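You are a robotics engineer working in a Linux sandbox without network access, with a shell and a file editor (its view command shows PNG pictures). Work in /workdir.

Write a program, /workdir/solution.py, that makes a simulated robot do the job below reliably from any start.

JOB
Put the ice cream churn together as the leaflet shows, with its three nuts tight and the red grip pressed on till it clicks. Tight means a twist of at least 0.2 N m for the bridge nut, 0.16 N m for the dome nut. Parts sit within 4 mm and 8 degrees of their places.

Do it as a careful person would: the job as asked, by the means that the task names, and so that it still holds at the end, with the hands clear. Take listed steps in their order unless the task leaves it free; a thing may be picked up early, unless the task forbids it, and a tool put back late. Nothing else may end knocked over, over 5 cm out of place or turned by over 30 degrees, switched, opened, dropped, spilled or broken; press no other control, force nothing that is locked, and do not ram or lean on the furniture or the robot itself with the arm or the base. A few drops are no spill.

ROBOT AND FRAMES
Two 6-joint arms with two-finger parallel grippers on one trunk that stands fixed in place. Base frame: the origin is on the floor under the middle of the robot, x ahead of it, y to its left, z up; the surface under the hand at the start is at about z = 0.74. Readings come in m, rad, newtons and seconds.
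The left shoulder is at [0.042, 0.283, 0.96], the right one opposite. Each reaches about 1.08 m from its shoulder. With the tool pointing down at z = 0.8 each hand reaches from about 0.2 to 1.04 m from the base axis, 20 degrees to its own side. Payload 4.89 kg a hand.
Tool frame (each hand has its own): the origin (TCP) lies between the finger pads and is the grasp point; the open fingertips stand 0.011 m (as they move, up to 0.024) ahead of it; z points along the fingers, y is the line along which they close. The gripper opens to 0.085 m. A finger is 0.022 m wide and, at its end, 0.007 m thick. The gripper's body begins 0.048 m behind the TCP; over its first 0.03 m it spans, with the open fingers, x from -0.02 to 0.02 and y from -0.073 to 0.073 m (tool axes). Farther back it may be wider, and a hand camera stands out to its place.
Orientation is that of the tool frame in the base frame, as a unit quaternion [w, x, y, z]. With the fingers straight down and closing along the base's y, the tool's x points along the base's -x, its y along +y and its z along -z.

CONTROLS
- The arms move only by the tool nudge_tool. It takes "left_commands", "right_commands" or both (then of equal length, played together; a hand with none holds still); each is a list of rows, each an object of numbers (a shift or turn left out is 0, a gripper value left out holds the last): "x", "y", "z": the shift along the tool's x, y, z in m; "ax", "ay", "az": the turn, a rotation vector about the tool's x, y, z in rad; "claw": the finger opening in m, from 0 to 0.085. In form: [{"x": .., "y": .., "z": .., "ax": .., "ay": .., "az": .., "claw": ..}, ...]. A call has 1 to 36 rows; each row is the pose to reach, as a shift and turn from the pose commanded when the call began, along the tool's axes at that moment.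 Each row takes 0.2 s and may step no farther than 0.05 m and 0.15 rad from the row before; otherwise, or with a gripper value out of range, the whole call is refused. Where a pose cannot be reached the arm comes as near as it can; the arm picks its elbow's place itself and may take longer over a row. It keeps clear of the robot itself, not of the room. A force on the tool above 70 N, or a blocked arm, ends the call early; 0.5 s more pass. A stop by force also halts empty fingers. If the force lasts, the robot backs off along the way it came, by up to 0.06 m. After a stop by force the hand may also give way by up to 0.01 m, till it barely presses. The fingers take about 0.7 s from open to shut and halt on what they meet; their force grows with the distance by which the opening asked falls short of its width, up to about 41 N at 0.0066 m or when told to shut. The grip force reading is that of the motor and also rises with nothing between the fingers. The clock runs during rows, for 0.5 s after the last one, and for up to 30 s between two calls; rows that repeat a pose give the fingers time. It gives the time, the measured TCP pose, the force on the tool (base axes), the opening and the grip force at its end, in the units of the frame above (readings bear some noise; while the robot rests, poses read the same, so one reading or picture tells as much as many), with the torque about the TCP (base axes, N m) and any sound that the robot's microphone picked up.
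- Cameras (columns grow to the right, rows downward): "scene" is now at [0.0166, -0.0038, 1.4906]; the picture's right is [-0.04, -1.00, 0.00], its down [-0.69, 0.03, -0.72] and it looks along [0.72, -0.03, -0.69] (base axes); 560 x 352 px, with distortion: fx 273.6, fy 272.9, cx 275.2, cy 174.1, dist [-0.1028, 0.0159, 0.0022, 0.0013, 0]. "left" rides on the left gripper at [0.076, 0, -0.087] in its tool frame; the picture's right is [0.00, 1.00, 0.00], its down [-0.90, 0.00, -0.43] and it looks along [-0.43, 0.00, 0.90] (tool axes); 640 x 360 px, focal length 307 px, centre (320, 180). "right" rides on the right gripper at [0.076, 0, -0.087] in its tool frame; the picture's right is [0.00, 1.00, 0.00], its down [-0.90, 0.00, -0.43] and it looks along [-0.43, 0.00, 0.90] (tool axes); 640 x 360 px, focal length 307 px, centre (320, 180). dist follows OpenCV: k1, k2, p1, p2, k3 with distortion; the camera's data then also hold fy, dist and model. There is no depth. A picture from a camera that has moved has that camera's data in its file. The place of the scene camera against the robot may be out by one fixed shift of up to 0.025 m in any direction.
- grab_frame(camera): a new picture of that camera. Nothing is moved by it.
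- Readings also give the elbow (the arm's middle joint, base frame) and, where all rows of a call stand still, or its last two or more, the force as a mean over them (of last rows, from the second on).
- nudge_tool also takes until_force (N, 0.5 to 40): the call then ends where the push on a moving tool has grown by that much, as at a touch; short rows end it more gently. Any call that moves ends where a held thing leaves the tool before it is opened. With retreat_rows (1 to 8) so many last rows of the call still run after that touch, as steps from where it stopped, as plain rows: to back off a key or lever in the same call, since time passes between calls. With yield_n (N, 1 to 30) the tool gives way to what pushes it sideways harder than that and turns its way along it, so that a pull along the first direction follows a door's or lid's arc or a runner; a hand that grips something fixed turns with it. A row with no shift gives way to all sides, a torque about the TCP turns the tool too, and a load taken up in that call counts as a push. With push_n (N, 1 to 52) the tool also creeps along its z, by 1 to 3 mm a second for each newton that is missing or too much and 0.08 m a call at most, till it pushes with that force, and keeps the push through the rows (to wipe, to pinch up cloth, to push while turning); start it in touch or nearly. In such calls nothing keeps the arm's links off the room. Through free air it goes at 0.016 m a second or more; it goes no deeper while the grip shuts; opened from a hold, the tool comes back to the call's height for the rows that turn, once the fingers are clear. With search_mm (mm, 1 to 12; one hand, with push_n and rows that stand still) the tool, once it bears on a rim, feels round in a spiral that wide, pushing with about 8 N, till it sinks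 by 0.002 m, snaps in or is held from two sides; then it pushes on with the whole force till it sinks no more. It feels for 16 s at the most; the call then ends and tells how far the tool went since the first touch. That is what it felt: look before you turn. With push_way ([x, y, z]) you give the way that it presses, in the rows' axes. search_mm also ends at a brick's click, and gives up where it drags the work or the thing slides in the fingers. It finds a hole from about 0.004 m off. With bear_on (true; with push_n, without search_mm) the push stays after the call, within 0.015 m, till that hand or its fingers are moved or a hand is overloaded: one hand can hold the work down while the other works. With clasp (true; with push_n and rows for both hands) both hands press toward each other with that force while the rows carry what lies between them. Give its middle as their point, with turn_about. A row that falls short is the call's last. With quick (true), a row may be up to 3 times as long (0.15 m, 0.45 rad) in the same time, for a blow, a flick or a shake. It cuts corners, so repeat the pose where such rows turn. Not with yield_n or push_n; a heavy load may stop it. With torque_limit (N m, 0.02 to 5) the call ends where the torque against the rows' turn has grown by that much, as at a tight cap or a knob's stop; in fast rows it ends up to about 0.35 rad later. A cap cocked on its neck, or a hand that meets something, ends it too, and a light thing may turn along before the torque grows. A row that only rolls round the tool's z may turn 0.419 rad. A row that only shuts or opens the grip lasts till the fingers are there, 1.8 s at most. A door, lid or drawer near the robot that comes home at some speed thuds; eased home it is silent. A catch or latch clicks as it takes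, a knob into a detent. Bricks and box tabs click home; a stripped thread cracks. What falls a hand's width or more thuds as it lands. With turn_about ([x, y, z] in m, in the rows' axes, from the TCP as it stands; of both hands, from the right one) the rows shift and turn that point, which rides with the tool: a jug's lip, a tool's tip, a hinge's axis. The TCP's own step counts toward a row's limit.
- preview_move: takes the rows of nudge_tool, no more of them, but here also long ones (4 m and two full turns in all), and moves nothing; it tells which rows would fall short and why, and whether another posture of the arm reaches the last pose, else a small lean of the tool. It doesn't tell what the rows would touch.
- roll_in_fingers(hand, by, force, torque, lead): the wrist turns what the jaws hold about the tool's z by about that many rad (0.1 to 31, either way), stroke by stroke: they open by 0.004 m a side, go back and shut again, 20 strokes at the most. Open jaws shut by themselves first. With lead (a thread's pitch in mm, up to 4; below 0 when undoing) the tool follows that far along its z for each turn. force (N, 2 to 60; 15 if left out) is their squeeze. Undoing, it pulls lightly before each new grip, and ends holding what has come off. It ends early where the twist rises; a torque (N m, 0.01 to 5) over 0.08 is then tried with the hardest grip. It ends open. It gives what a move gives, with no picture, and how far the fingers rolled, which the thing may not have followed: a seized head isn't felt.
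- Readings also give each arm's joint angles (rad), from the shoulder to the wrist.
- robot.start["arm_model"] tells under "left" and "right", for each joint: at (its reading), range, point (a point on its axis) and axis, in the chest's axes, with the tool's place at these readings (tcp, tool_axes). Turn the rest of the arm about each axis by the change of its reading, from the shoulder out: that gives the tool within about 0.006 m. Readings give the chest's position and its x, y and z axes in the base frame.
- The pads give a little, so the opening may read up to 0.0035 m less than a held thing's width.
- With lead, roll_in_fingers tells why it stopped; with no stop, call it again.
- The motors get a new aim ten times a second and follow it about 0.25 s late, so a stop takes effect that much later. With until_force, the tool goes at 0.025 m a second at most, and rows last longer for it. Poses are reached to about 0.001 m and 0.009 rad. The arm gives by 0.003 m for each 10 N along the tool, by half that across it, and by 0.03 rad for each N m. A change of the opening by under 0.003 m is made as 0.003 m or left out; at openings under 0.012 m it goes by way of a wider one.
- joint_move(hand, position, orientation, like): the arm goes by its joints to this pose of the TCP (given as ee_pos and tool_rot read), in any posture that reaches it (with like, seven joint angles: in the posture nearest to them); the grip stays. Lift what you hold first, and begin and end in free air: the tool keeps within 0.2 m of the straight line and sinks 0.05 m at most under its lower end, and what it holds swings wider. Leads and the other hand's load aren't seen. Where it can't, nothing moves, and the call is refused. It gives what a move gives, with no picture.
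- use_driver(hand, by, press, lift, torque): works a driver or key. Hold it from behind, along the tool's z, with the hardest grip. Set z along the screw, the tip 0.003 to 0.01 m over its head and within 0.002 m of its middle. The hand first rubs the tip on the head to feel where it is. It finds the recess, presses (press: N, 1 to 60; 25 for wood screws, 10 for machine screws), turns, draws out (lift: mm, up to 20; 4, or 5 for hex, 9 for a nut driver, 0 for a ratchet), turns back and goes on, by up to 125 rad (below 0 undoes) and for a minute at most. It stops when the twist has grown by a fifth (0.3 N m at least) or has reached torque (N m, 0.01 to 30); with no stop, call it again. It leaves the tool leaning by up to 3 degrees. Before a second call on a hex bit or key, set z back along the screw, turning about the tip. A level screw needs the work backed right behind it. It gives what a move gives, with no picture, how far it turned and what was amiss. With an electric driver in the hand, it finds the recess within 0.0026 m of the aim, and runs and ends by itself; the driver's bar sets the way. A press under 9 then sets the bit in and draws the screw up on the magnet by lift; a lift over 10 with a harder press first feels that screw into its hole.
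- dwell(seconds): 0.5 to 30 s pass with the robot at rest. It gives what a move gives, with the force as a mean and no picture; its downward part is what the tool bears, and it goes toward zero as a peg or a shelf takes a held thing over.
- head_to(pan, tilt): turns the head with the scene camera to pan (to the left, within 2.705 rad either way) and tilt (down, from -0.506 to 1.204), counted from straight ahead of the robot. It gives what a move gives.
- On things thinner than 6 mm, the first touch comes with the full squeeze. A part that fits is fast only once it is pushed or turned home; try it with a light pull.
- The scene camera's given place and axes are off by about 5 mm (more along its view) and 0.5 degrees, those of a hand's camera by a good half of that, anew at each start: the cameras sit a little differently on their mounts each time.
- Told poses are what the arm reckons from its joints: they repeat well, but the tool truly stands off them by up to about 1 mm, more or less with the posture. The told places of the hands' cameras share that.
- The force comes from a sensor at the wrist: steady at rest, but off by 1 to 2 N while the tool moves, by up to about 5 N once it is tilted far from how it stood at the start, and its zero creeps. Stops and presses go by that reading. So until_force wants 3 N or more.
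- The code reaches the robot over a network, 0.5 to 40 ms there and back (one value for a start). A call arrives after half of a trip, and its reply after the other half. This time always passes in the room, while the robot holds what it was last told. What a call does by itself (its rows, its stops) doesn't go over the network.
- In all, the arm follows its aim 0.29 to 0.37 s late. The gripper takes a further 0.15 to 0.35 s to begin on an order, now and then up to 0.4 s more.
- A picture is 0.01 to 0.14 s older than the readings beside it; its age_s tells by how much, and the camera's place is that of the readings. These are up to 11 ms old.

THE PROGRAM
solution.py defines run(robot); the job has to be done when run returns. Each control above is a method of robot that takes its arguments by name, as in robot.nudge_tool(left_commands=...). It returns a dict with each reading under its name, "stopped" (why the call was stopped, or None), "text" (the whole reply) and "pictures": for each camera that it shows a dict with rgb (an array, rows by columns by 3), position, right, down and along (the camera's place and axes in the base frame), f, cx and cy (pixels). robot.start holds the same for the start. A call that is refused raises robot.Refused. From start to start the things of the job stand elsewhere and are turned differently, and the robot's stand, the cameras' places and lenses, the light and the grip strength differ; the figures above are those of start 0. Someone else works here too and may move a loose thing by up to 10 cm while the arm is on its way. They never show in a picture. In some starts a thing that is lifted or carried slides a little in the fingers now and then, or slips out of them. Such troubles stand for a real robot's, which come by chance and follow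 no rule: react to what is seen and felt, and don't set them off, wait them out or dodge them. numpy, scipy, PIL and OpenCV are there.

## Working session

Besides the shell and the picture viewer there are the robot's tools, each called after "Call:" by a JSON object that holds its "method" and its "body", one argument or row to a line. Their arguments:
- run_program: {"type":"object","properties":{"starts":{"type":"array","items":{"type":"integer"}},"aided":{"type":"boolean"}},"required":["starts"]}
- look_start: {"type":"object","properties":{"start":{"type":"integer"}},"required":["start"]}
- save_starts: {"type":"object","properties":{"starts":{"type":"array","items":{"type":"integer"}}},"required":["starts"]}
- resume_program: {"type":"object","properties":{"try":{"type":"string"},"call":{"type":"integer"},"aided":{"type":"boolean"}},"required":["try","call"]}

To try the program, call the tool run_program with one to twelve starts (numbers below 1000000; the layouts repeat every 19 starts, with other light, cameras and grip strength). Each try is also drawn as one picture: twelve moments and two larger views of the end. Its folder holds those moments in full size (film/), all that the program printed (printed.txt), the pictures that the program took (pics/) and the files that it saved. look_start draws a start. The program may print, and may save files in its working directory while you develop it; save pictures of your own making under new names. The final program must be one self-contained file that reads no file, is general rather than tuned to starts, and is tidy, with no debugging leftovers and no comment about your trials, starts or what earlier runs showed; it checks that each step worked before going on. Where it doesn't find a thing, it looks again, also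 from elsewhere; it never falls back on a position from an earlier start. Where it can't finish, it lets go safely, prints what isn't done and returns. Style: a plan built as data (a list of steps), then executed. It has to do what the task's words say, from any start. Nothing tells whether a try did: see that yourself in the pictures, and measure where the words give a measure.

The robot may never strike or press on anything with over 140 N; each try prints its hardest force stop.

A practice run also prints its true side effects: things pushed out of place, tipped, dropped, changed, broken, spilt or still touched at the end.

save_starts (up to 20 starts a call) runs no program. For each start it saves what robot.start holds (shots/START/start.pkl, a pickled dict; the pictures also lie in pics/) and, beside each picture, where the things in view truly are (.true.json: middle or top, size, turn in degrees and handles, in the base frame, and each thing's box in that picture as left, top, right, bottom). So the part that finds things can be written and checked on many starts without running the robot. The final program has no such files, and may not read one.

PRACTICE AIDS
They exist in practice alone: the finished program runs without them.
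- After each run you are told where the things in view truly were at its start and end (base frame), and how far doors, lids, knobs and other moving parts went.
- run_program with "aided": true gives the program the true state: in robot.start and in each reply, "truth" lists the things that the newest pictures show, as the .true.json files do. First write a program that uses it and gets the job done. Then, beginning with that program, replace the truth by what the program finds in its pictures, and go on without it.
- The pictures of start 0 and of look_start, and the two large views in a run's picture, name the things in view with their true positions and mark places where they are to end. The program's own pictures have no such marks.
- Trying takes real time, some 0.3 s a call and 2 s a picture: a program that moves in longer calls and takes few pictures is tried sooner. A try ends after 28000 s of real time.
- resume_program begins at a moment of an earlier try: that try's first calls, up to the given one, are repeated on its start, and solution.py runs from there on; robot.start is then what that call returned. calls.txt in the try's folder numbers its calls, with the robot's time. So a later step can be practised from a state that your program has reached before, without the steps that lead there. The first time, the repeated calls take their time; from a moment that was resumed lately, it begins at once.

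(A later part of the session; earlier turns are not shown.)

```bash
cd /workdir && cat src/70_survey.py src/75_look.py src/80_grasp.py src/82_tub.py
```

```text
# ----------------------------------------------------------------------------- looking the table over


class Survey:
    """Picks views so that every part of the table's working area is seen from several sides."""

    def __init__(self, world, hands, first_shots):
        self.cells = grid_over(world.table @ shift(z=0.02), np.arange(0.02, 0.6, 0.05), np.arange(-0.55, 0.56, 0.05)).reshape(-1, 3)
        targets = grid_over(world.table, np.arange(0.05, 0.5, 0.1), np.arange(-0.5, 0.51, 0.125)).reshape(-1, 3)
        self.options = []
        for hand, shot in zip(hands, first_shots):
            tools = np.concatenate([hand.viewpoints(p, d, (1.1, 1.35))[0] for p in targets for d in (0.36, 0.44)])
            cameras = tools @ hand.mount
            offsets = self.cells - cameras[:, None, :3, 3]
            local = offsets @ cameras[:, :3, :3]
            pixels = local[..., :2] / np.maximum(local[..., 2:], 1e-3) * shot.focal + shot.middle
            shown = shot.inside(pixels, 15) * sample(shot.clear_view(), np.clip(pixels, -1, 2000))
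            worth = shown * ramp(np.linalg.norm(offsets, axis=-1), 0.72, 0.45) * ramp(-unit(offsets)[..., 2], 0.5, 0.8)
            self.options.append((hand, tools, worth.astype(np.float32), np.ones(len(tools), bool)))
        self.need = np.ones(len(self.cells), np.float32)

    def look(self):
        while True:
            gains = [np.where(usable, worth @ self.need * (1 - 0.04 * hand.effort(tools)), -1.0)
                     for hand, tools, worth, usable in self.options]
            which = int(np.argmax([gain.max(initial=-1.0) for gain in gains]))
            hand, tools, worth, usable = self.options[which]
            if not usable.any():
                raise Trouble("no new place is left to look from")
            for i in np.argsort(-gains[which])[:60]:
                if usable[i] and hand.room(tools[i], WIDE_OPEN) > 0.02:
                    usable &= np.linalg.norm(tools[:, :3, 3] - tools[i, :3, 3], axis=1) > 0.11
                    hand.travel(tools[i], WIDE_OPEN)
                    self.need *= 1 - 0.7 * worth[i]
                    return hand.snap()
                usable[i] = False


# ----------------------------------------------------------------------------- knowing where things are

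STOCK = ("tub", "board", "board", "leaflet", "bridge", "lid", "ring", "pack", "pack", "pack", "pack", "can", "dasher",
         "crank", "grip", "bush", "dome", "spacer", "nut", "nut")
# The least score at which a thing counts as seen.
SURE = {"tub": 0.28, "board": 0.3, "leaflet": 0.3, "bridge": 0.4, "lid": 0.35, "ring": 0.3, "pack": 0.28, "can": 0.36,
        "dasher": 0.25, "crank": 0.36, "grip": 0.25, "bush": 0.3, "dome": 0.25, "spacer": 0.32, "nut": 0.24}
FURNISHINGS = ("board", "racks", "holders", "leaflet", "unseen")


class Eyes:
    """Finds the things, and keeps the world's picture of them true."""

    def __init__(self, robot, world, hands):
        self.robot, self.world, self.hands = robot, world, hands

    def find_table(self):
        pictures = self.robot.start["pictures"]
        scene = Shot(pictures["scene"])
        self.world.table, score = find_table([scene])
        for pan in (0.0, -0.7, 0.7):
            if score < 0.5:
                self.robot.head_to(pan=pan, tilt=0.75)
                other = Shot(self.robot.grab_frame(camera="scene")["pictures"]["scene"])
                score, self.world.table, scene = max((score, self.world.table, scene), (*find_table([other])[::-1], other), key=first)
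        return scene

    def survey(self):
        """Look the table over from above until every thing has been found."""
        world, scene = self.world, self.find_table()
        unseen = Shape([Block(rectangle(850, 1200, 425), 0, 195), Block(rectangle(350, 900, 650), 0, 290)])
        survey = Survey(world, self.hands, [Shot(self.robot.start["pictures"][hand.side], hand) for hand in self.hands])
        shots = []
        for count in (9, 4, 4):
            world.things = [Thing("unseen", world.table, 0, unseen)]
            shots += [survey.look() for _ in range(count)]
            missing = self.take_stock(shots, scene)
            if not missing:
                return
        if {"tub", "board"} & set(missing):
            raise Trouble("not found: " + ", ".join(missing))

    def take_stock(self, shots, scene):
        world, missing = self.world, []
        for hand in self.hands:
            hand.mount = NOMINAL_MOUNT
            own = [shot for shot in shots if shot.hand is hand]
            if own:
                centre_mount(hand, own[:3])
        world.table, world.things = find_table(shots)[0], []
        view = PlanView(shots, world.table @ shift(-0.03, -0.63), 0.72, 1.26)
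        for kind in STOCK:
            back = PlanView(shots + [scene], world.table @ shift(0.42, -0.5), 0.4, 1.0)
            taken = world.solids(() if kind == "board" else world.all("board", "racks", "holders"))
            score, T = sighting(kind, back if kind == "leaflet" else view, world.solids(), taken)
            log("found", kind, round(score, 2))
            if score < SURE[kind]:
                missing.append(kind)
                continue
            world.things.append(Thing(kind, squared_up(kind, T), {"board": 0, "leaflet": 0.01}.get(kind, 3 * MM)))
            if kind == "board":
                T = T @ turn(Z, np.pi * (T[:3, 0] @ world.table[:3, 0] < 0))
                fixture = max("racks", "holders", key=lambda k: agreement(matches_for(SHAPES[k], T, shots, 2), T))
                world.things.append(Thing(fixture, T, MM))
            if kind == "leaflet":
                self.calibrate(shots, world.all("tub", "board"))
        return missing

    def calibrate(self, shots, landmarks):
        for hand in self.hands:
            own = [shot for shot in shots if shot.hand is hand]
            if own:
                calibrate(hand, own, [(thing.shape, thing.T) for thing in landmarks])

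    def nearest_hand(self, point):
        return min(self.hands, key=lambda hand: np.linalg.norm(point - shoulder(hand.side)))

    def views(self, hand, target, distance, count=2, skip=()):
        shots = []
        for _ in range(count):
            shots.append(hand.view(target, distance, shots, skip=skip))
        return shots

    def search(self, thing, shots, around, span):
        """Look for a thing in a square round a place."""
        view = PlanView(shots, shift(around[0] - span, around[1] - span, TABLE), 2 * span, 2 * span)
        flat = self.world.all("board", "racks", "holders")
        return sighting(thing.kind, view, self.world.solids([thing]), self.world.solids([thing, *flat]))

    def refit(self, thing, shots):
        """Fit a loose thing closely. One that is seen to lie flat is taken to lie quite flat."""
        others = self.world.solids([thing])
        T, matches = fit(thing.shape, thing.T, shots, stiffness(0.004, 0.15), others, (4, 2, 1.5))
        score = agreement(matches, T)
        upward = max(np.vstack([T[:3, :3].T, -T[:3, :3].T]), key=lambda axis: axis[2])
        if angle_between(upward, Z) < 0.2 and (thing.kind in TURNS or abs(T[2, 2]) > 0.9):
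            levelling = turn(unit(np.cross(upward, Z)), angle_between(upward, Z))
            guess = about(carry(T, thing.shape.centre), levelling) @ T
            flat, matches = fit(thing.shape, guess, shots, stiffness(0.004, (0.0005, 0.0005, 0.15)), others, (2, 1.5))
            if agreement(matches, flat) > 0.9 * score:
                T, score = flat, agreement(matches, flat)
        thing.T = squared_up(thing.kind, T)
        return score

    def locate(self, thing, hand=None):
        """Look at a loose thing closely, and ever more widely if it is not where it was. Returns the close pictures."""
        for distance, span in ((0.0, 0.0), (0.3, 0.18), (0.38, 0.35), (0.42, 0.6))[thing.lost:]:
            if span:
                shots = self.views(self.nearest_hand(thing.centre), thing.centre, distance, 2 + int(span / 0.15))
                score, T = self.search(thing, shots, thing.centre, span)
                log("search", thing.kind, span, round(score, 2))
                if score < SURE[thing.kind]:
                    continue
                thing.T = T
            viewer = hand or self.nearest_hand(thing.centre)
            shots = self.views(viewer, thing.centre, 0.15 + thing.shape.radius, skip=[thing])
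            score, T = self.search(thing, shots, thing.centre, 0.024 + thing.shape.radius / 4)
            before = thing.T
            known = self.refit(thing, shots)
            if score > 1.1 * known:
                thing.T = T
                known = self.refit(thing, shots)
            log("locate", thing.kind, round(score, 2), round(known, 2), thing.centre, round(np.degrees(lean(thing.T))), round(lowest(thing.kind, thing.T), 4))
            if known > SURE[thing.kind]:
                thing.lost = False
                return shots
            thing.T = before
        raise Trouble(f"the {thing.kind} is not to be seen")


# ----------------------------------------------------------------------------- choosing a grasp

DOWN = frame(0, -Z, -X)
APPROACH, LIFT, FINGER_ROOM = 0.045, 0.03, 1.2 * MM


@dataclass(frozen=True)
class Grasp:
    at: np.ndarray
    width: float
    cost: float


def pinches(point, width, depths, most_lean, axes=(np.eye(4),), cost=0.0):
    """Grasps that shut on a point of a part (mm) along the y of the given axes. They lean about that line by up to so
    many degrees, and the fingertips reach past the point by one of the depths, of which the first is the best."""
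    found = []
    for base in axes:
        for slant in np.radians(np.arange(-most_lean, most_lean + 1, 15)):
            for roll in (0, np.pi):
                at = pose(np.multiply(point, MM)) @ base @ turn(Y, slant) @ DOWN @ turn(Z, roll)
                found += [Grasp(at @ shift(z=depth * MM - tip_ahead(width * MM)), width * MM, cost + 0.7 * rank)
                          for rank, depth in enumerate(depths)]
    return found


def spins(*degrees):
    return lying(*degrees, about=Z)


def by_the_ends(length, depths):
    return pinches((0, 0, length / 2), length, depths, 0, lying(90), 1.5)


# Grasps with which a part can be fitted, and those that are only good for moving it.
GRASPS = {
    "can": pinches((0, 40.2, 92), 3.4, (12, 7), 60),
    "pack": pinches((0, 0, 84), 44, (9, 4, 0), 90, spins(90)),
    "dasher": (pinches((0, 0, 146), 10, (14, 9), 90, spins(0, 22.5, 45, 67.5))
               + pinches((0, 0, 122), 10, (12, 6), 90, spins(0, 22.5, 45, 67.5), 1.5)),
    "ring": pinches((0, 41.6, 10.5), 10.4, (8, 5, 3, 1), 45),
    "lid": pinches((0, 0, 18), 27.6, (6, 4, 1), 45),
    "bridge": pinches((0, 0, 5), 33.7, (8, 5, 3), 45),
    "nut": pinches((0, 0, 12.4), 27.2, (7, 4.5, 2), 90),
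    "bush": pinches((0, 0, 14), 25.4, (4.5, 2, 0), 90),
    "spacer": pinches((0, 0, 6), 21, (4, 1.5, -1), 90),
    "crank": pinches((-2, 0, 6), 25, (4, 1.5, -1), 45),
    "dome": pinches((0, 0, 6), 23, (4, 1.5, -1), 90),
    "grip": pinches((0, 0, 27), 23.4, (10, 5, 2), 90),
}
SIDE_GRASPS = {
    "pack": (pinches((0, 0, 82), 17.6, (10, 4), 90) + pinches((0, 0, 47), 17.6, (10,), 45, lying(90, about=Y), 0.5)
             + pinches((0, 0, 47), 44, (6, 3), 45, [spins(90)[0] @ turn(Y, np.pi / 2)], 0.5)
             + pinches((0, 0, 47), 46, (1, -2), 45, [spins(90)[0] @ turn(Y, np.pi / 2) @ R for R in lying(12, -12)], 3)),
    "crank": (pinches((-CRANK_THROW, 0, 25), 6.4, (9, 5), 45, spins(0, 30, 60, 90, 120, 150), 0.5)
              + pinches((-25, 0, 5.8), 11.6, (6, 3), 45, lying(90, -90), 0.5)
              + pinches((-2, 0, 6), 25, (4, 1.5), 45, lying(180), 0.5)),
    "grip": by_the_ends(39.6, (6, 3)), "nut": by_the_ends(17.8, (5, 2)), "bush": by_the_ends(20, (5, 2)),
    "spacer": by_the_ends(10.8, (6, 3)), "dome": by_the_ends(19.8, (6, 3)),
}
# How many turns about its axis leave a part as it was, and the parts that are also the same upside down.
TURNS = {"tub": 1, "pack": 2, "bridge": 2, "dasher": 4, "crank": 1}
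ROUND_TURNS, REVERSIBLE = 24, ("pack", "bridge", "spacer")


def likenesses(kind):
    """The moves, in a part's own axes, after which it is as it was."""
    count = TURNS.get(kind, ROUND_TURNS)
    turns = [turn(Z, 2 * np.pi * k / count) for k in range(count)]
    flip = about(SHAPES[kind].centre, turn(X, np.pi))
    return np.array(turns + [flip @ T for T in turns if kind in REVERSIBLE])


def squared_up(kind, T):
    """The same pose of a part, right way up if it is reversible, and with its y axis level if it is round."""
    if kind in REVERSIBLE and lean(T) > np.pi / 2:
        T = T @ likenesses(kind)[-1]
    if kind not in TURNS and 0.1 < lean(T) < 3:
        T = frame(T[:3, 3], T[:3, 2], Z)
    return T


def strain(side, tools):
    """How awkward tool poses are for an arm: stretched, across the body, wrist bent far or tool far from upright."""
    q = joints_for(side, tools)
    cost = (2.5 * ramp(q[..., 2], 1.0, 0.3) + 25 * np.maximum(0, q[..., 0] - 0.6) + 0.2 * np.abs(q[..., 5])
            + 2 * ramp(np.abs(q[..., 4] - np.pi / 2), 0.8, 1.3) + 1.2 * np.arccos(np.clip(-tools[..., 2, 2], -1, 1)) ** 2
            + np.abs(tools[..., 2, 1]))
    usable = (q[..., 2] > 0.4) & (np.abs(q[..., 5]) < 2.85) & (q[..., 0] < 0.85) & (np.abs(tools[..., 2, 1]) < 0.75)
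    return np.where(usable, cost, np.inf)


def lifted(tools, height):
    tools = np.array(tools)
    tools[..., 2, 3] += height
    return tools


@dataclass(frozen=True)
class Move:
    """A way to carry a part: the hand, the grasp and its spare width, and the part's poses at both ends."""
    hand: Hand
    grasp: Grasp
    spare: float
    start: np.ndarray
    goal: np.ndarray


def room_to_grip(hand, tool, width, spare, rise, skip):
    """Whether open fingers can go in or out along the tool, and shut fingers up or down."""
    along = [tool @ shift(z=-back) for back in (0, 0.008, 0.02, APPROACH)]
    upward = [lifted(tool, height) for height in np.linspace(0, rise, 2 + int(rise / 0.02))]
    return (hand.room(along, width + spare, loaded=False) > FINGER_ROOM
            and hand.room(upward, width, skip, loaded=False) > FINGER_ROOM)


def first_free(hand, thing, poses, costs, grasp, rise, spares):
    """The cheapest of a part's poses at which a grasp has room, and the spare width to open by; else None."""
    rows = np.argsort(costs)[:np.isfinite(costs).sum()]
    balls = gripper_balls(round(grasp.width / MM))
    rooms = hand.world.room(np.array([placed(poses[i] @ grasp.at, balls) for i in rows]), [thing], 0.005)
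    now = thing.T
    try:
        for spare in spares:
            for i in rows[rooms > FINGER_ROOM][:6]:
                thing.T = poses[i]
                if room_to_grip(hand, poses[i] @ grasp.at, grasp.width, spare, rise, [thing]):
                    return poses[i], spare
    finally:
        thing.T = now
    return None


def plan_move(hands, thing, goals, rise, grasps):
    """The handiest way to take a part from where it lies to one of the goals, coming down from `rise` over it."""
    starts = thing.T @ likenesses(thing.kind)
    options = []
    for hand in hands:
        for grasp in grasps:
            taking, putting = starts @ grasp.at, goals @ grasp.at
            pick = strain(hand.side, taking) + 0.5 * strain(hand.side, lifted(taking, LIFT))
            put = strain(hand.side, putting) + 0.5 * strain(hand.side, lifted(putting, rise))
            options.append((grasp.cost + pick.min() + put.min(), hand, grasp, pick, put))
    for cost, hand, grasp, pick, put in sorted(options, key=first):
        if np.isinf(cost):
            break
        start = first_free(hand, thing, starts, pick, grasp, LIFT, (0.016, 0.008))
        goal = start and first_free(hand, thing, goals, put, grasp, rise, (0.007,))
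        if goal:
            return Move(hand, grasp, start[1], start[0], goal[0])
    return None


# ----------------------------------------------------------------------------- where the tub should stand

TUB_RADIUS = 0.092


def work_strain(T):
    """How awkward the work on a tub is for the two arms."""
    points = carry(T, [(0, 0, 0.25), (POST_SPAN * MM, 0, 0.22), (-POST_SPAN * MM, 0, 0.22)])
    tools = np.array([moved(DOWN, point) for point in points])
    costs = sorted(min(strain(side, tools).max(), 4.0) for side in SIDE)
    return costs[0] + 0.5 * costs[1]


def tub_place(world, tub):
    """The place within handy reach to which the tub can be slid without meeting a board or the table's edge."""
    spots = grid_over(world.table, np.arange(0.12, 0.4, 0.01), np.arange(-0.15, 0.151, 0.01)).reshape(-1, 3)
    ways = np.linspace(tub.T[:3, 3], spots, 12)
    for board in world.all("board"):
        gaps = board.shape.distance(carry(inverse(board.T), ways.reshape(-1, 3)), 0.2).reshape(len(ways), -1)
        ways = ways[:, gaps.min(0) >= np.minimum(gaps[0], TUB_RADIUS + 0.008)]
    places = [pose(spot, tub.T[:3, :3]) for spot in ways[-1]]
    return min([tub.T] + places, key=lambda T: work_strain(T) + (0 if T is tub.T else 0.25 + 1.5 * apart(T, tub.T)[0]))


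def towing_grasps(tub, way):
    """Grasps on the tub's wall or posts at the side that leads as it slides the given way."""
    lead = np.arctan2(*(way @ tub.T[:3, :3])[1::-1])
    grasps = []
    for off in np.radians((0, 10, -10, 20, -20)):
        grasps += pinches(level(lead + off) * 86 + 72 * Z, 11, (12,), 30, [turn(Z, lead + off - np.pi / 2)], 4 * abs(off))
    for post in (0, np.pi):
        off = abs(wrap(lead - post))
        if off < 0.7:
            grasps += pinches(level(post) * POST_SPAN + 128 * Z, 23.2, (12,), 30, spins(0, 90), 4 * off)
    return grasps
```

```bash
cd /workdir && cat src/85_work.py src/90_plan.py dev/harness.py dev/head.py dev/go.sh dev/build.sh dev/rec.py dev/offline.py dev/t3.py
```

```text
# ----------------------------------------------------------------------------- handling the parts

HOVER, TOUCH, SQUEEZE, SEATED = 0.014, 5.0, 0.009, 0.002


class Worker:
    def __init__(self, robot):
        self.robot, self.world = robot, World()
        self.hands = [Hand(robot, side, self.world) for side in SIDE]
        self.hands[0].other, self.hands[1].other = self.hands[::-1]
        self.eyes = Eyes(robot, self.world, self.hands)

    # ---- taking and letting go

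    def grip(self, thing, move, shots):
        """Go over a thing, look once more, go down and shut the fingers on it."""
        hand, grasp = move.hand, move.grasp
        likeness = inverse(thing.T) @ move.start
        hand.travel(move.start @ grasp.at @ shift(z=-APPROACH), grasp.width + move.spare)
        shot = hand.snap()
        prior = stiffness(0.002, 0.001 if thing.kind == "tub" else 0.01)
        T, matches = fit(thing.shape, thing.T, shots + [shot], prior, self.world.solids([thing]), (3, 1.5))
        score = agreement([match for match in matches if match.shot is shot], T)
        log("pregrasp", thing.kind, round(score, 2), step_between(thing.T, T) * 1e3)
        if score < 0.6 * SURE[thing.kind]:
            thing.lost = True
            hand.line(hand.raised(hand.aim, hand.aim[2, 3] + 0.08))
            raise Trouble(f"the {thing.kind} is no longer where it was")
        thing.T = T @ likeness
        tool = thing.T @ grasp.at
        stopped = hand.line(tool @ shift(z=-0.015), 0.006, until_force=5) or hand.line(tool, 0.003, until_force=5)
        if not stopped:
            hand.set_fingers(grasp.width - SQUEEZE)
        log("gripped", stopped, round(hand.opening * 1e3, 1), grasp.width * 1e3, step_between(tool, hand.tool) * 1e3, hand.force)
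        if stopped or not max(0.5 * MM, grasp.width - 6 * MM) < hand.opening < grasp.width + 3 * MM:
            self.let_go(hand, grasp.width + move.spare)
            raise Trouble(f"the fingers missed the {thing.kind}")
        hold = inverse(hand.tool) @ thing.T
        hand.load, hand.hold = thing, moved(hold, Y * (inverse(grasp.at)[1, 3] - hold[1, 3]))

    def take(self, thing, move, shots):
        hand = move.hand
        self.grip(thing, move, shots)
        hand.go(straight(hand.aim, lifted(hand.aim, LIFT), 0.006))

    def let_go(self, hand, opening):
        hand.set_fingers(opening)
        hand.load = None
        back = next((back for back in (APPROACH, 0.03, 0.015) if reachable(hand.side, hand.aim @ shift(z=-back))), 0)
        hand.line(hand.aim @ shift(z=-back), 0.01)

    def check_hold(self, hand, shots):
        """Fit how a part sits in the fingers, allowing for its having slid or swung between them."""
        riding = [copy.copy(shot) for shot in shots]
        for shot in riding:
            shot.tool, shot.load = np.eye(4), None
        shape, pads = hand.load.shape, np.array([0, 0, 0.015])
        lever = np.eye(6)
        lever[:3, 3:] = np.cross(np.eye(3), hand.hold[:3, 3] - pads)
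        prior = lever.T @ stiffness((0.003, 0.0007, 0.003), (0.04, 0.1, 0.04)) @ lever
        matches, guesses = matches_for(shape, hand.hold, riding, 1), [hand.hold]
        for scale in (1, 2, 4):
            slips = hand.random.normal(size=(1500, 6)) * (1.5 * MM * scale, 0.5 * MM, 1.5 * MM * scale, 0.04, 0.05 * scale, 0.03)
            poses = np.array([nudged(pose(pads), slip) for slip in slips]) @ pose(-pads) @ hand.hold
            guesses += list(poses[np.argsort(-sum((match.scan(poses, 1.5) for match in matches), np.zeros(len(poses))))[:3]])
        fits = [fit(shape, guess, riding, prior, (), (4, 2, 1.5), hand.hold) for guess in guesses]
        score, hold = max(((agreement(found, T), T) for T, found in fits), key=first)
        log("hold", hand.load.kind, round(score, 2), step_between(hand.hold, hold) * 1e3, round(agreement(*fits[0][::-1]), 2))
        if score > 0.5 * SURE[hand.load.kind]:
            hand.hold = hold
            hand.load.T = hand.tool @ hold
        return score

    # ---- moving things about

    def set_down(self, hand, goal, width):
        hand.travel(lifted(goal @ inverse(hand.hold), LIFT))
        self.check_hold(hand, [hand.snap()])
        tool = goal @ inverse(hand.hold)
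        stopped = hand.line(lifted(tool, 0.007), 0.005, until_force=TOUCH) or hand.line(lifted(tool, -0.003), 0.001, until_force=3)
        log("set down", stopped, step_between(tool, hand.tool) * 1e3, hand.force)
        self.let_go(hand, width + 0.012)

    def put_aside(self, thing, shots, lane=()):
        """Move a thing to a free and handy place, as nearly upright as one grasp can make it."""
        spots = self.world.free_spots(thing, lane)
        for way in range(thing.kind == "dasher", len(RESTS[thing.kind])):
            R = RESTS[thing.kind][way][0]
            goals = np.array([set_on(thing.shape, turn(Z, yaw) @ R, spot) @ likeness for spot in spots[:3]
                              for yaw in np.arange(12) * np.pi / 6 for likeness in likenesses(thing.kind)[::1 if way else 99]])
            move = plan_move(self.hands, thing, goals, LIFT, GRASPS[thing.kind] + SIDE_GRASPS.get(thing.kind, []))
            if move:
                log("aside", thing.kind, way, move.goal[:3, 3])
                self.take(thing, move, shots)
                self.set_down(move.hand, move.goal, move.grasp.width)
                return True
        return False

    def draw_tub(self):
        """Slide the tub to within handy reach, then measure it and the cameras from close by."""
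        tub = self.world.all("tub")[0]
        goal = tub_place(self.world, tub)
        way = goal[:3, 3] - tub.T[:3, 3]
        if np.linalg.norm(way) > 0.02:
            lane = [carry(T, tub.shape.skin) for T in straight(tub.T, goal, 0.02)]
            shots = self.eyes.locate(tub)
            tub.margin = 0
            move = plan_move(self.hands, tub, goal[None], 0.0, towing_grasps(tub, way))
            if not move:
                raise Trouble("no grasp on the tub is in reach")
            self.grip(tub, move, shots)
            stopped = move.hand.line(moved(move.hand.aim, goal[:3, 3] - tub.T[:3, 3]), 0.008)
            log("towed", stopped, move.hand.force)
            self.let_go(move.hand, move.grasp.width + 0.016)
        shots = []
        for hand in self.hands:
            if np.linalg.norm(tub.centre - shoulder(hand.side)) < 0.95:
                shots += self.eyes.views(hand, tub.centre, 0.25, 3, [tub])
        tub.T = fit(tub.shape, tub.T, shots, FLAT, (), (12, 6, 3))[0]
        self.eyes.calibrate(shots, [tub])
        tub.T, matches = fit(tub.shape, tub.T, shots, stiffness((0.003, 0.003, 0.001), (0.0005, 0.0005, 0.02)), (), (2, 1.5))
        tub.margin = 0
        log("tub", agreement(matches, tub.T), tub.T[:3, 3], [step_between(NOMINAL_MOUNT, h.mount) * 1e3 for h in self.hands])

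    # ---- fitting a part

    def open_places(self, step):
        seat = self.world.all(step.seat)[0]
        done = [thing.T for thing in self.world.all(step.kind) if thing.fitted]
        return [place for place in step.places if all(apart(T, seat.T @ place)[0] > 0.02 for T in done)]

    def plan_fitting(self, step, thing):
        seat = self.world.all(step.seat)[0]
        goals = np.concatenate([seat.T @ place @ likenesses(step.kind) for place in self.open_places(step)])
        grasps = [grasp for grasp in GRASPS[step.kind] if not step.twist or grasp.at[2, 2] < -0.999]
        return plan_move(self.hands, thing, goals, step.catches[0] * MM + HOVER, grasps)

    def fetch(self, step):
        """Take a part in a grasp with which it can be fitted, setting it down and gripping it anew where needed."""
        loose = [thing for thing in self.world.all(step.kind) if not thing.fitted]
        loose.sort(key=lambda thing: (not thing.lost, lean(thing.T)))
        thing = next((thing for thing in loose if len(loose) == 1 or thing.lost or self.plan_fitting(step, thing)), loose[0])
        for _ in range(4):
            shots = self.eyes.locate(thing)
            thing.margin = 0
            move = self.plan_fitting(step, thing)
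            if move:
                log("move", move.hand.side, move.grasp.cost, [round(np.degrees(angle_between((T @ move.grasp.at)[:3, 2], -Z))) for T in (move.start, move.goal)])
                self.take(thing, move, shots)
                return thing, move
            if not self.put_aside(thing, shots):
                break
        raise Trouble(f"no grasp on the {thing.kind} was found")

    def look_at_seat(self, hand, hover, point):
        """Two pictures of a place from either side of the hover pose, with the hand turned as it is there."""
        camera, shots = hover @ hand.mount, []
        for side in (1, -1):
            tools = [moved(hover, point - carry(camera, (side * aside, down, distance)))
                     for distance in np.arange(0.14, 0.36, 0.02) for aside in (0.055, 0.035) for down in (0.0, -0.03, 0.03)]
            tool = next((T for T in tools if np.isfinite(strain(hand.side, T)) and hand.room(T) > 0.012), None)
            if tool is not None:
                hand.travel(tool)
                shots.append(hand.snap())
        hand.travel(hover)
        return shots if len(shots) == 2 else shots + [hand.snap()]

    def check_seat(self, hand, seat, shots):
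        tilt = 0.02 if seat.kind == "dasher" else 0.002
        prior = stiffness((0.0015, 0.0015, 0.001), (tilt, tilt, 0.02 if seat.kind in TURNS else 1e-4))
        others = self.world.solids([seat, hand.load])
        T, matches = fit(seat.shape, seat.T, shots, prior, others, (4, 2, 1.5))
        score = agreement(matches, T)
        log("seat", seat.kind, round(score, 2), step_between(seat.T, T) * 1e3, T[:3, 3])
        seat.T = T

    def line_up(self, hand, step, within):
        """Measure the held part and its seat. Returns the part's goal and the place where it first meets the work."""
        thing, seat = hand.load, self.world.all(step.seat)[0]
        goal = seat.T @ within
        hover = lifted(goal @ inverse(hand.hold), step.catches[0] * MM + HOVER)
        shots = self.look_at_seat(hand, hover, goal[:3, 3] + 0.8 * step.catches[0] * MM * Z)
        self.check_hold(hand, shots)
        for shot in shots:
            shot.load = (thing.shape, shot.tool @ hand.hold)
        self.check_seat(hand, seat, shots)
        goal = seat.T @ within
        mouth = carry(goal, (0, 0, step.catches[0] * MM))
        if step.over_shaft:
            dasher = self.world.all("dasher")[0]
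            self.check_seat(hand, dasher, shots)
            mouth[:2] = carry(dasher.T, (0, 0, 0.177))[:2]
        return goal, mouth

    def assemble(self, step):
        thing, move = self.fetch(step)
        hand, seat = move.hand, self.world.all(step.seat)[0]
        within = inverse(seat.T) @ move.goal
        place = min(step.places, key=lambda T: np.linalg.norm(carry(T, thing.shape.centre) - carry(within, thing.shape.centre)))
        for attempt in range(3):
            goal, mouth = self.line_up(hand, step, within)
            if self.lower(hand, step, goal, mouth):
                break
            hand.line(lifted(hand.aim, goal[2, 3] + step.catches[0] * MM + HOVER - thing.T[2, 3]), 0.006)
        else:
            raise Trouble(f"the {thing.kind} does not go into its place")
        if step.twist:
            self.screw(hand, step)
        self.let_go(hand, move.grasp.width + 0.007)
        thing.T = seat.T @ place
        if step.press:
            self.press(hand, thing, step)
        shot = hand.snap()
        T, matches = fit(thing.shape, thing.T, [shot], stiffness((0.001, 0.001, 0.004), (0.03, 0.03, 0.03)), self.world.solids([thing]), (6, 3, 1.5))
        log("fitted", thing.kind, round(agreement(matches, T), 2), step_between(thing.T, T) * 1e3)
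        thing.fitted = True

    def lower(self, hand, step, goal, mouth):
        """Bring a held part down on its place, slowly wherever it may catch. Returns whether it got there."""
        tool, entry = goal @ inverse(hand.hold), step.catches[0] * MM
        aside = (mouth - goal[:3, 3]) * (1, 1, 0)

        def at(height):
            return moved(tool, height * Z + aside * ramp(height, entry - 0.032, entry - 0.022) * step.over_shaft)

        def height():
            return hand.load.T[2, 3] - goal[2, 3]

        hand.line(at(entry + HOVER), 0.01)
        hand.line(at(entry + 0.004), 0.003)
        lag = hand.aim @ inverse(hand.tool)
        log("lag", step_between(hand.tool, hand.aim) * 1e3)
        rest = step.rest * MM
        heights = [entry + 0.004]
        while heights[-1] > rest - 0.004:
            near = any(-0.004 < heights[-1] - catch * MM < 0.008 for catch in (*step.catches, step.rest))
            heights.append(heights[-1] - (0.0015 if near else 0.005))
        stopped = hand.play([lag @ at(h) for h in heights], until_force=TOUCH)
        log("lowered", stopped, round(height() * 1e3, 1), step_between(at(height()), hand.tool) * 1e3, hand.force)
        for _ in range(3):
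            before = height()
            if before < rest + SEATED:
                return True
            way = (-Z @ hand.aim[:3, :3]).tolist()
            stopped = hand.play([hand.aim] * 2, push_n=10, search_mm=3, push_way=way)
            log("felt", stopped, hand.reply["text"][:400], round(height() * 1e3, 1), step_between(at(height()), hand.tool) * 1e3, hand.force)
            if height() > before - 0.004:
                break
        return height() < rest + SEATED + 0.003

    def screw(self, hand, step):
        for _ in range(3):
            reply = self.robot.roll_in_fingers(hand=hand.side, by=31, torque=step.twist, lead=1.0)
            hand.take_reply(reply)
            log(reply["stopped"], reply["text"][:500], hand.tool[:3, 3])
            if reply["stopped"]:
                break

    def press(self, hand, thing, step):
        pass


# ----------------------------------------------------------------------------- the plan


@dataclass(frozen=True)
class Fitting:
    """A part to be put at one of its places on a seat. On its way down it may catch at the given heights (mm) over that
    place, and it comes to rest at `rest`, from where it is screwed or pressed home."""
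    name: str
    kind: str
    seat: str
    places: tuple
    catches: tuple
    rest: float = 0.0
    over_shaft: bool = False
    twist: float = 0.0
    press: float = 0.0


def up(height, x=0.0):
    return shift(x * MM, 0, height * MM)


POCKETS = tuple(pocket_place(k, TUB_FLOOR) for k in range(4))
STUDS = (up(149.8, POST_SPAN), up(149.8, -POST_SPAN))
ACROSS = (up(157) @ turn(Z, np.pi / 2), up(157) @ turn(Z, -np.pi / 2))
PLAN = [
    Fitting("can into the tub", "can", "tub", (up(TUB_FLOOR),), (73, 3)),
    *[Fitting(f"freezer pack {k + 1} into its pocket", "pack", "tub", POCKETS, (100, 22)) for k in range(4)],
    Fitting("dasher into the can", "dasher", "can", (up(4),), (96, 81, 9)),
    Fitting("rim ring on the can", "ring", "can", (up(91),), (90, 9)),
    Fitting("lid on the ring", "lid", "ring", (up(7),), (83, 73, 63, 5), over_shaft=True),
    Fitting("bridge on the studs", "bridge", "tub", (up(POST_TOP),), (55, 21)),
    *[Fitting(f"bridge nut {k + 1} on and tight", "nut", "tub", STUDS, (11,), 10, twist=0.3) for k in range(2)],
    Fitting("bush into the bridge", "bush", "bridge", (up(1.8),), (53, 44, 33, 8), over_shaft=True),
    Fitting("spacer on the shaft", "spacer", "dasher", (up(143.8),), (33, 24, 13)),
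    Fitting("crank on the shaft's square", "crank", "dasher", ACROSS, (20, 10)),
    Fitting("dome nut on and tight", "dome", "dasher", (up(168.6),), (8.5,), 7, twist=0.24),
    Fitting("red grip pressed on the crank's pin", "grip", "crank", (up(11.6, -CRANK_THROW),), (21.5,), 10, press=50),
]


import os, json, traceback
np.set_printoptions(precision=4,suppress=True,linewidth=200)
REC=None
def log(*a):
    a=[np.round(x,1 if np.abs(x).max()>2 or len(x)==6 else 4) if isinstance(x,np.ndarray) else x.replace('the force on the tool changed by as much as was asked; the commanded pose now lies on the row\'s line, as far along as the tool got','F').replace(' hand)',')').replace('stopped in ','') if isinstance(x,str) else x for x in a]
    with open('log.txt','a') as f: print('[%d]'%(REC.n if REC else 0),*a,file=f)
def dump(w,name,index):
    pickle.dump(dict(index=index,call=REC.n,table=w.world.table,things=[(t.kind,t.T,t.margin,t.fitted) for t in w.world.things if t.kind!='unseen'],mounts=[h.mount for h in w.hands],replies=[{k:v for k,v in h.reply.items() if k not in('pictures','truth')} for h in w.hands],aims=[h.aim for h in w.hands]),open(name,'wb'))
def restore(w,f):
    d=pickle.load(open(f,'rb')); w.world.table=d['table']; REC.n=d['call']
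    for k,T,m,ft in d['things']:
        t=Thing(k,T,m); t.fitted=ft; w.world.things.append(t)
    for h,m,a in zip(w.hands,d['mounts'],d['aims']): h.mount=m; h.aim=a
    return d['index']
def run(robot):
    global REC
    REC=robot=Rec(robot); t0=time.time(); w=Worker(robot); cfg=json.load(open('/workdir/dev/cfg.json'))
    steps=[('survey',w.eyes.survey),('tub',w.draw_tub)]+[(s.kind,functools.partial(w.assemble,s)) for s in PLAN]
    i0=restore(w,cfg['resume']) if cfg.get('resume') else 0
    try:
        for i,(name,f) in list(enumerate(steps))[i0:cfg.get('stop')]:
            dump(w,'state%d.pkl'%i,i); robot.tag=name; log('== %d %s t %.0f'%(i,name,time.time()-t0))
            for attempt in range(3):
                try: f(); break
                except Trouble as e:
                    log('TROUBLE',e)
                    if any(h.load for h in w.hands) or attempt==2: raise
        dump(w,'state%d.pkl'%(i+1),i+1); print('== end call',REC.n,time.time()-t0)
    except Exception: log(traceback.format_exc()); print(i,name,traceback.format_exc()[-200:])
    finally: robot.save(); print({k:(v[0],round(v[1])) for k,v in robot.times.items()},'cpu',round(time.process_time()))
import copy
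import functools
from dataclasses import dataclass

import cv2
import numpy as np
from scipy.spatial import cKDTree
from scipy.spatial.transform import Rotation

#!/bin/bash
# go.sh [resume state file or -] [stop]
cd /workdir; python3 -c "
import json,sys,pickle
r=sys.argv[1] if len(sys.argv)>1 and sys.argv[1]!='-' else None
json.dump({'resume':r and '/workdir/'+r,'stop':int(sys.argv[2]) if len(sys.argv)>2 else None},open('dev/cfg.json','w'))
if r: print('call',pickle.load(open(r,'rb'))['call'])" "$@"
dev/build.sh dev/rec.py dev/harness.py; python3 -c "import runpy;runpy.run_path('solution.py')"; python3 -m pyflakes solution.py 2>/dev/null | head
#!/bin/bash
cd /workdir; cat dev/head.py src/*.py "$@" > solution.py
import pickle, time
class Rec:
    """dev wrapper: records pictures"""
    def __init__(s,robot):
        s.r=robot; s.start=robot.start; s.Refused=robot.Refused; s.shots=[]; s.last=robot.start; s.tag=''; s.truth={}; s.n=0; s.note=None; s.times={}
        s.see(robot.start)
    def see(s,r):
        s.now=r.get('truth') or []
        for t in s.now:
            if t['name'] not in('freezer pack','bridge nut'): s.truth[t['name']]=t
    def __getattr__(s,name):
        f=getattr(s.r,name)
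        def call(**kw):
            t=time.time(); r=f(**kw); c=s.times.setdefault(name,[0,0]); c[0]+=1; c[1]+=time.time()-t; s.n+=(name!='preview_move')
            if name=='grab_frame':
                p=dict(r['pictures'][kw['camera']]); s.see(r)
                p.update(hand=kw['camera'],tag=s.tag,truth=r.get('truth'),call=s.n,note=s.note,state={k:v for k,v in s.last.items() if k not in('pictures','truth','text')})
                s.shots.append(p)
            elif name!='preview_move': s.last=r
            return r
        return call
    def save(s): pickle.dump(s.shots,open('shots.pkl','wb'))
NAMES={'churn tub':'tub','cream can':'can','freezer pack':'pack','churn dasher':'dasher','rim ring':'ring','churn lid':'lid','churn bridge':'bridge','brass bush':'bush','short spacer':'spacer','churn crank':'crank','bridge nut':'nut','dome nut':'dome','crank grip':'grip'}
exec(open('/workdir/dev/dims.py').read())
def world_of(st):
    H,S,poses,P=survey_data(st); f=f'/tmp/w{st}.pkl'
    if not os.path.exists(f):
        sc=Shot(P['pictures']['scene']); T0,_=find_table(S+[sc]); V=PlanView(S,T0@shift(-.03,-.63),.72,1.26); found=[]
        for kind in ['tub','board','board','leaflet','bridge','lid','ring','pack','pack','pack','pack','can','dasher','crank','grip','bush','dome','spacer','nut','nut']:
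            o=[(SHAPES[k],T) for k,T in found]
            a,T=sighting(kind,PlanView(S+[sc],T0@shift(.42,-.5),.4,1.0) if kind=='leaflet' else V,o,[(SHAPES[k],T) for k,T in found if k!='board' or kind=='board'])
            tt=[Tt for k,Tt,_ in poses if k==kind and np.linalg.norm(carry(Tt,SHAPES[k].centre)-carry(T,SHAPES[k].centre))<.015]
            if lean(T)<.06: T=pose(T[:3,3])@turn(Z,heading(T))
            found.append((kind,T))
        pickle.dump((T0,found),open(f,'wb'))
    W=World(); W.table,found=pickle.load(open(f,'rb'))
    for k,T in found:
        if k not in('board','tub','leaflet'):
            lo=lowest(k,T); T=moved(T,Z*(min((TABLE,BOARD,.756),key=lambda z:abs(z-lo))-lo))
        W.things.append(Thing(k,squared_up(k,T),0 if k=='board' else .003))
        if k=='board':
            B=T@turn(Z,np.pi*(abs(heading(inverse(W.table)@T))>1.57)); W.things.append(Thing('racks' if (inverse(W.table)@T)[1,3]>0 else 'holders',B,.001))
    class R: start=P
    hands=[Hand(R,h,W) for h in SIDE]
    return W,hands

def why(hand,tool,w):
    q=joints_for(hand.side,tool); W=hand.world
    b=hand.balls(tool,q,w); r=W.room(b[:,None]); i=r.argmin(); ng=len(gripper_balls(round(w/MM)))
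    who=[t.kind for t in W.things if W.room(b[i][None,None],[t])[0]>r[i]+1e-6]
    return '%.0fmm %s %s'%(r[i]*1e3,'grip%s'%np.round(carry(inverse(tool),b[i,:3])*1e3) if i<ng else 'arm%d'%(i-ng),who or 'room%s'%b[i,:3])
def skewed(G,deg):
    return [Grasp(g.at@about((0,0,tip_ahead(g.width)),turn(X,np.radians(d)))@shift(z=-back),g.width,g.cost) for g in G for d in (deg,-deg) for back in (g.width/2*np.sin(np.radians(deg)),)]
def any_pick(hands,th,G):
    starts=th.T@likenesses(th.kind); opts=[]
    for h in hands:
        for g in G:
            c=strain(h.side,starts@g.at)+.5*strain(h.side,lifted(starts@g.at,LIFT)); opts.append((g.cost+c.min(),h,g,c))
    opts=[o for o in sorted(opts,key=first) if np.isfinite(o[0])]
    for _,h,g,c in opts:
        r=first_free(h,th,starts,c,g,LIFT,(.016,.008))
        if r: return 'ok %s lean %.0f cost %.1f'%(h.side,np.degrees(angle_between((r[0]@g.at)[:3,2],-Z)),g.cost)
    if not opts: return 'unreachable'
    return 'blocked: '+' | '.join(why(h,starts[c.argmin()]@g.at,g.width+.008) for _,h,g,c in opts[:3])
def log(*a): pass
def worker_at(run,index):
    d=pickle.load(open(f'/workdir/runs/{run}/state{index}.pkl','rb'))
    class R: start=dict(d['replies'][1],**{k:v for k,v in d['replies'][0].items() if k.startswith('left')})
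    w=Worker(R); w.world.table=d['table']
    for k,T,m,ft in d['things']:
        t=Thing(k,T,m); t.fitted=ft; w.world.things.append(t)
    for h,m,r in zip(w.hands,d['mounts'],d['replies']): h.mount=m; h.reply=r; h.aim=h.tool
    return w
import pickle
np.set_printoptions(precision=2,suppress=True,linewidth=200)
def log(*a): print(*a)
def tail(r): return {k:v for k,v in r.items() if not k.startswith(('left','right','chest','head')) and k not in('pictures','truth','text')}, [l for l in r['text'].split('\n') if not l.startswith(('left_','right_','chest','head','t:'))]
def run(robot):
    w=Worker(robot); h=w.hands[1]; rec=[]
    if robot.start['t']>10:
        d=pickle.load(open('/workdir/runs/011_start26/state11.pkl','rb')); h.mount=d['mounts'][1]
        shots=[]
        for i in range(8):
            r=robot.roll_in_fingers(hand='right',by=9,torque=.3,lead=1.0,force=30); h.take_reply(r)
            print(i,tail(r) if i in(0,) or r['stopped'] else r['t'],h.tool[:3,3]*1e3,h.force,r['right_wrist_torque'],h.opening)
            p=robot.grab_frame(camera='right'); shots.append((p['pictures']['right'],h.opening))
            print([ (t['centre'],t['yaw']) for t in p['truth'] if t['name']=='bridge nut' and t['centre'][2]>.85])
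            if r['stopped']: break
        pickle.dump(shots,open('shots.pkl','wb')); return
    rng=np.random.default_rng(0)
    def do(T,step=.045):
        h.line(T,step); rec.append((h.aim,h.tool,h.joints))
    T=frame((.68,0,.95),-Z,level(2.5)); do(T)
    for k in range(40):
        s=(0.0005,0.001,0.002,0.006)[k//10]
        do(nudged(h.aim,np.r_[rng.normal(size=3)*s,rng.normal(size=3)*s*3]))
    for k in range(4): do(h.aim)
    pickle.dump(rec,open('rec.pkl','wb')); print(robot.start['arm_model']['right']); print(tail(robot.preview_move(right_commands=[{'z':.001}])))
```

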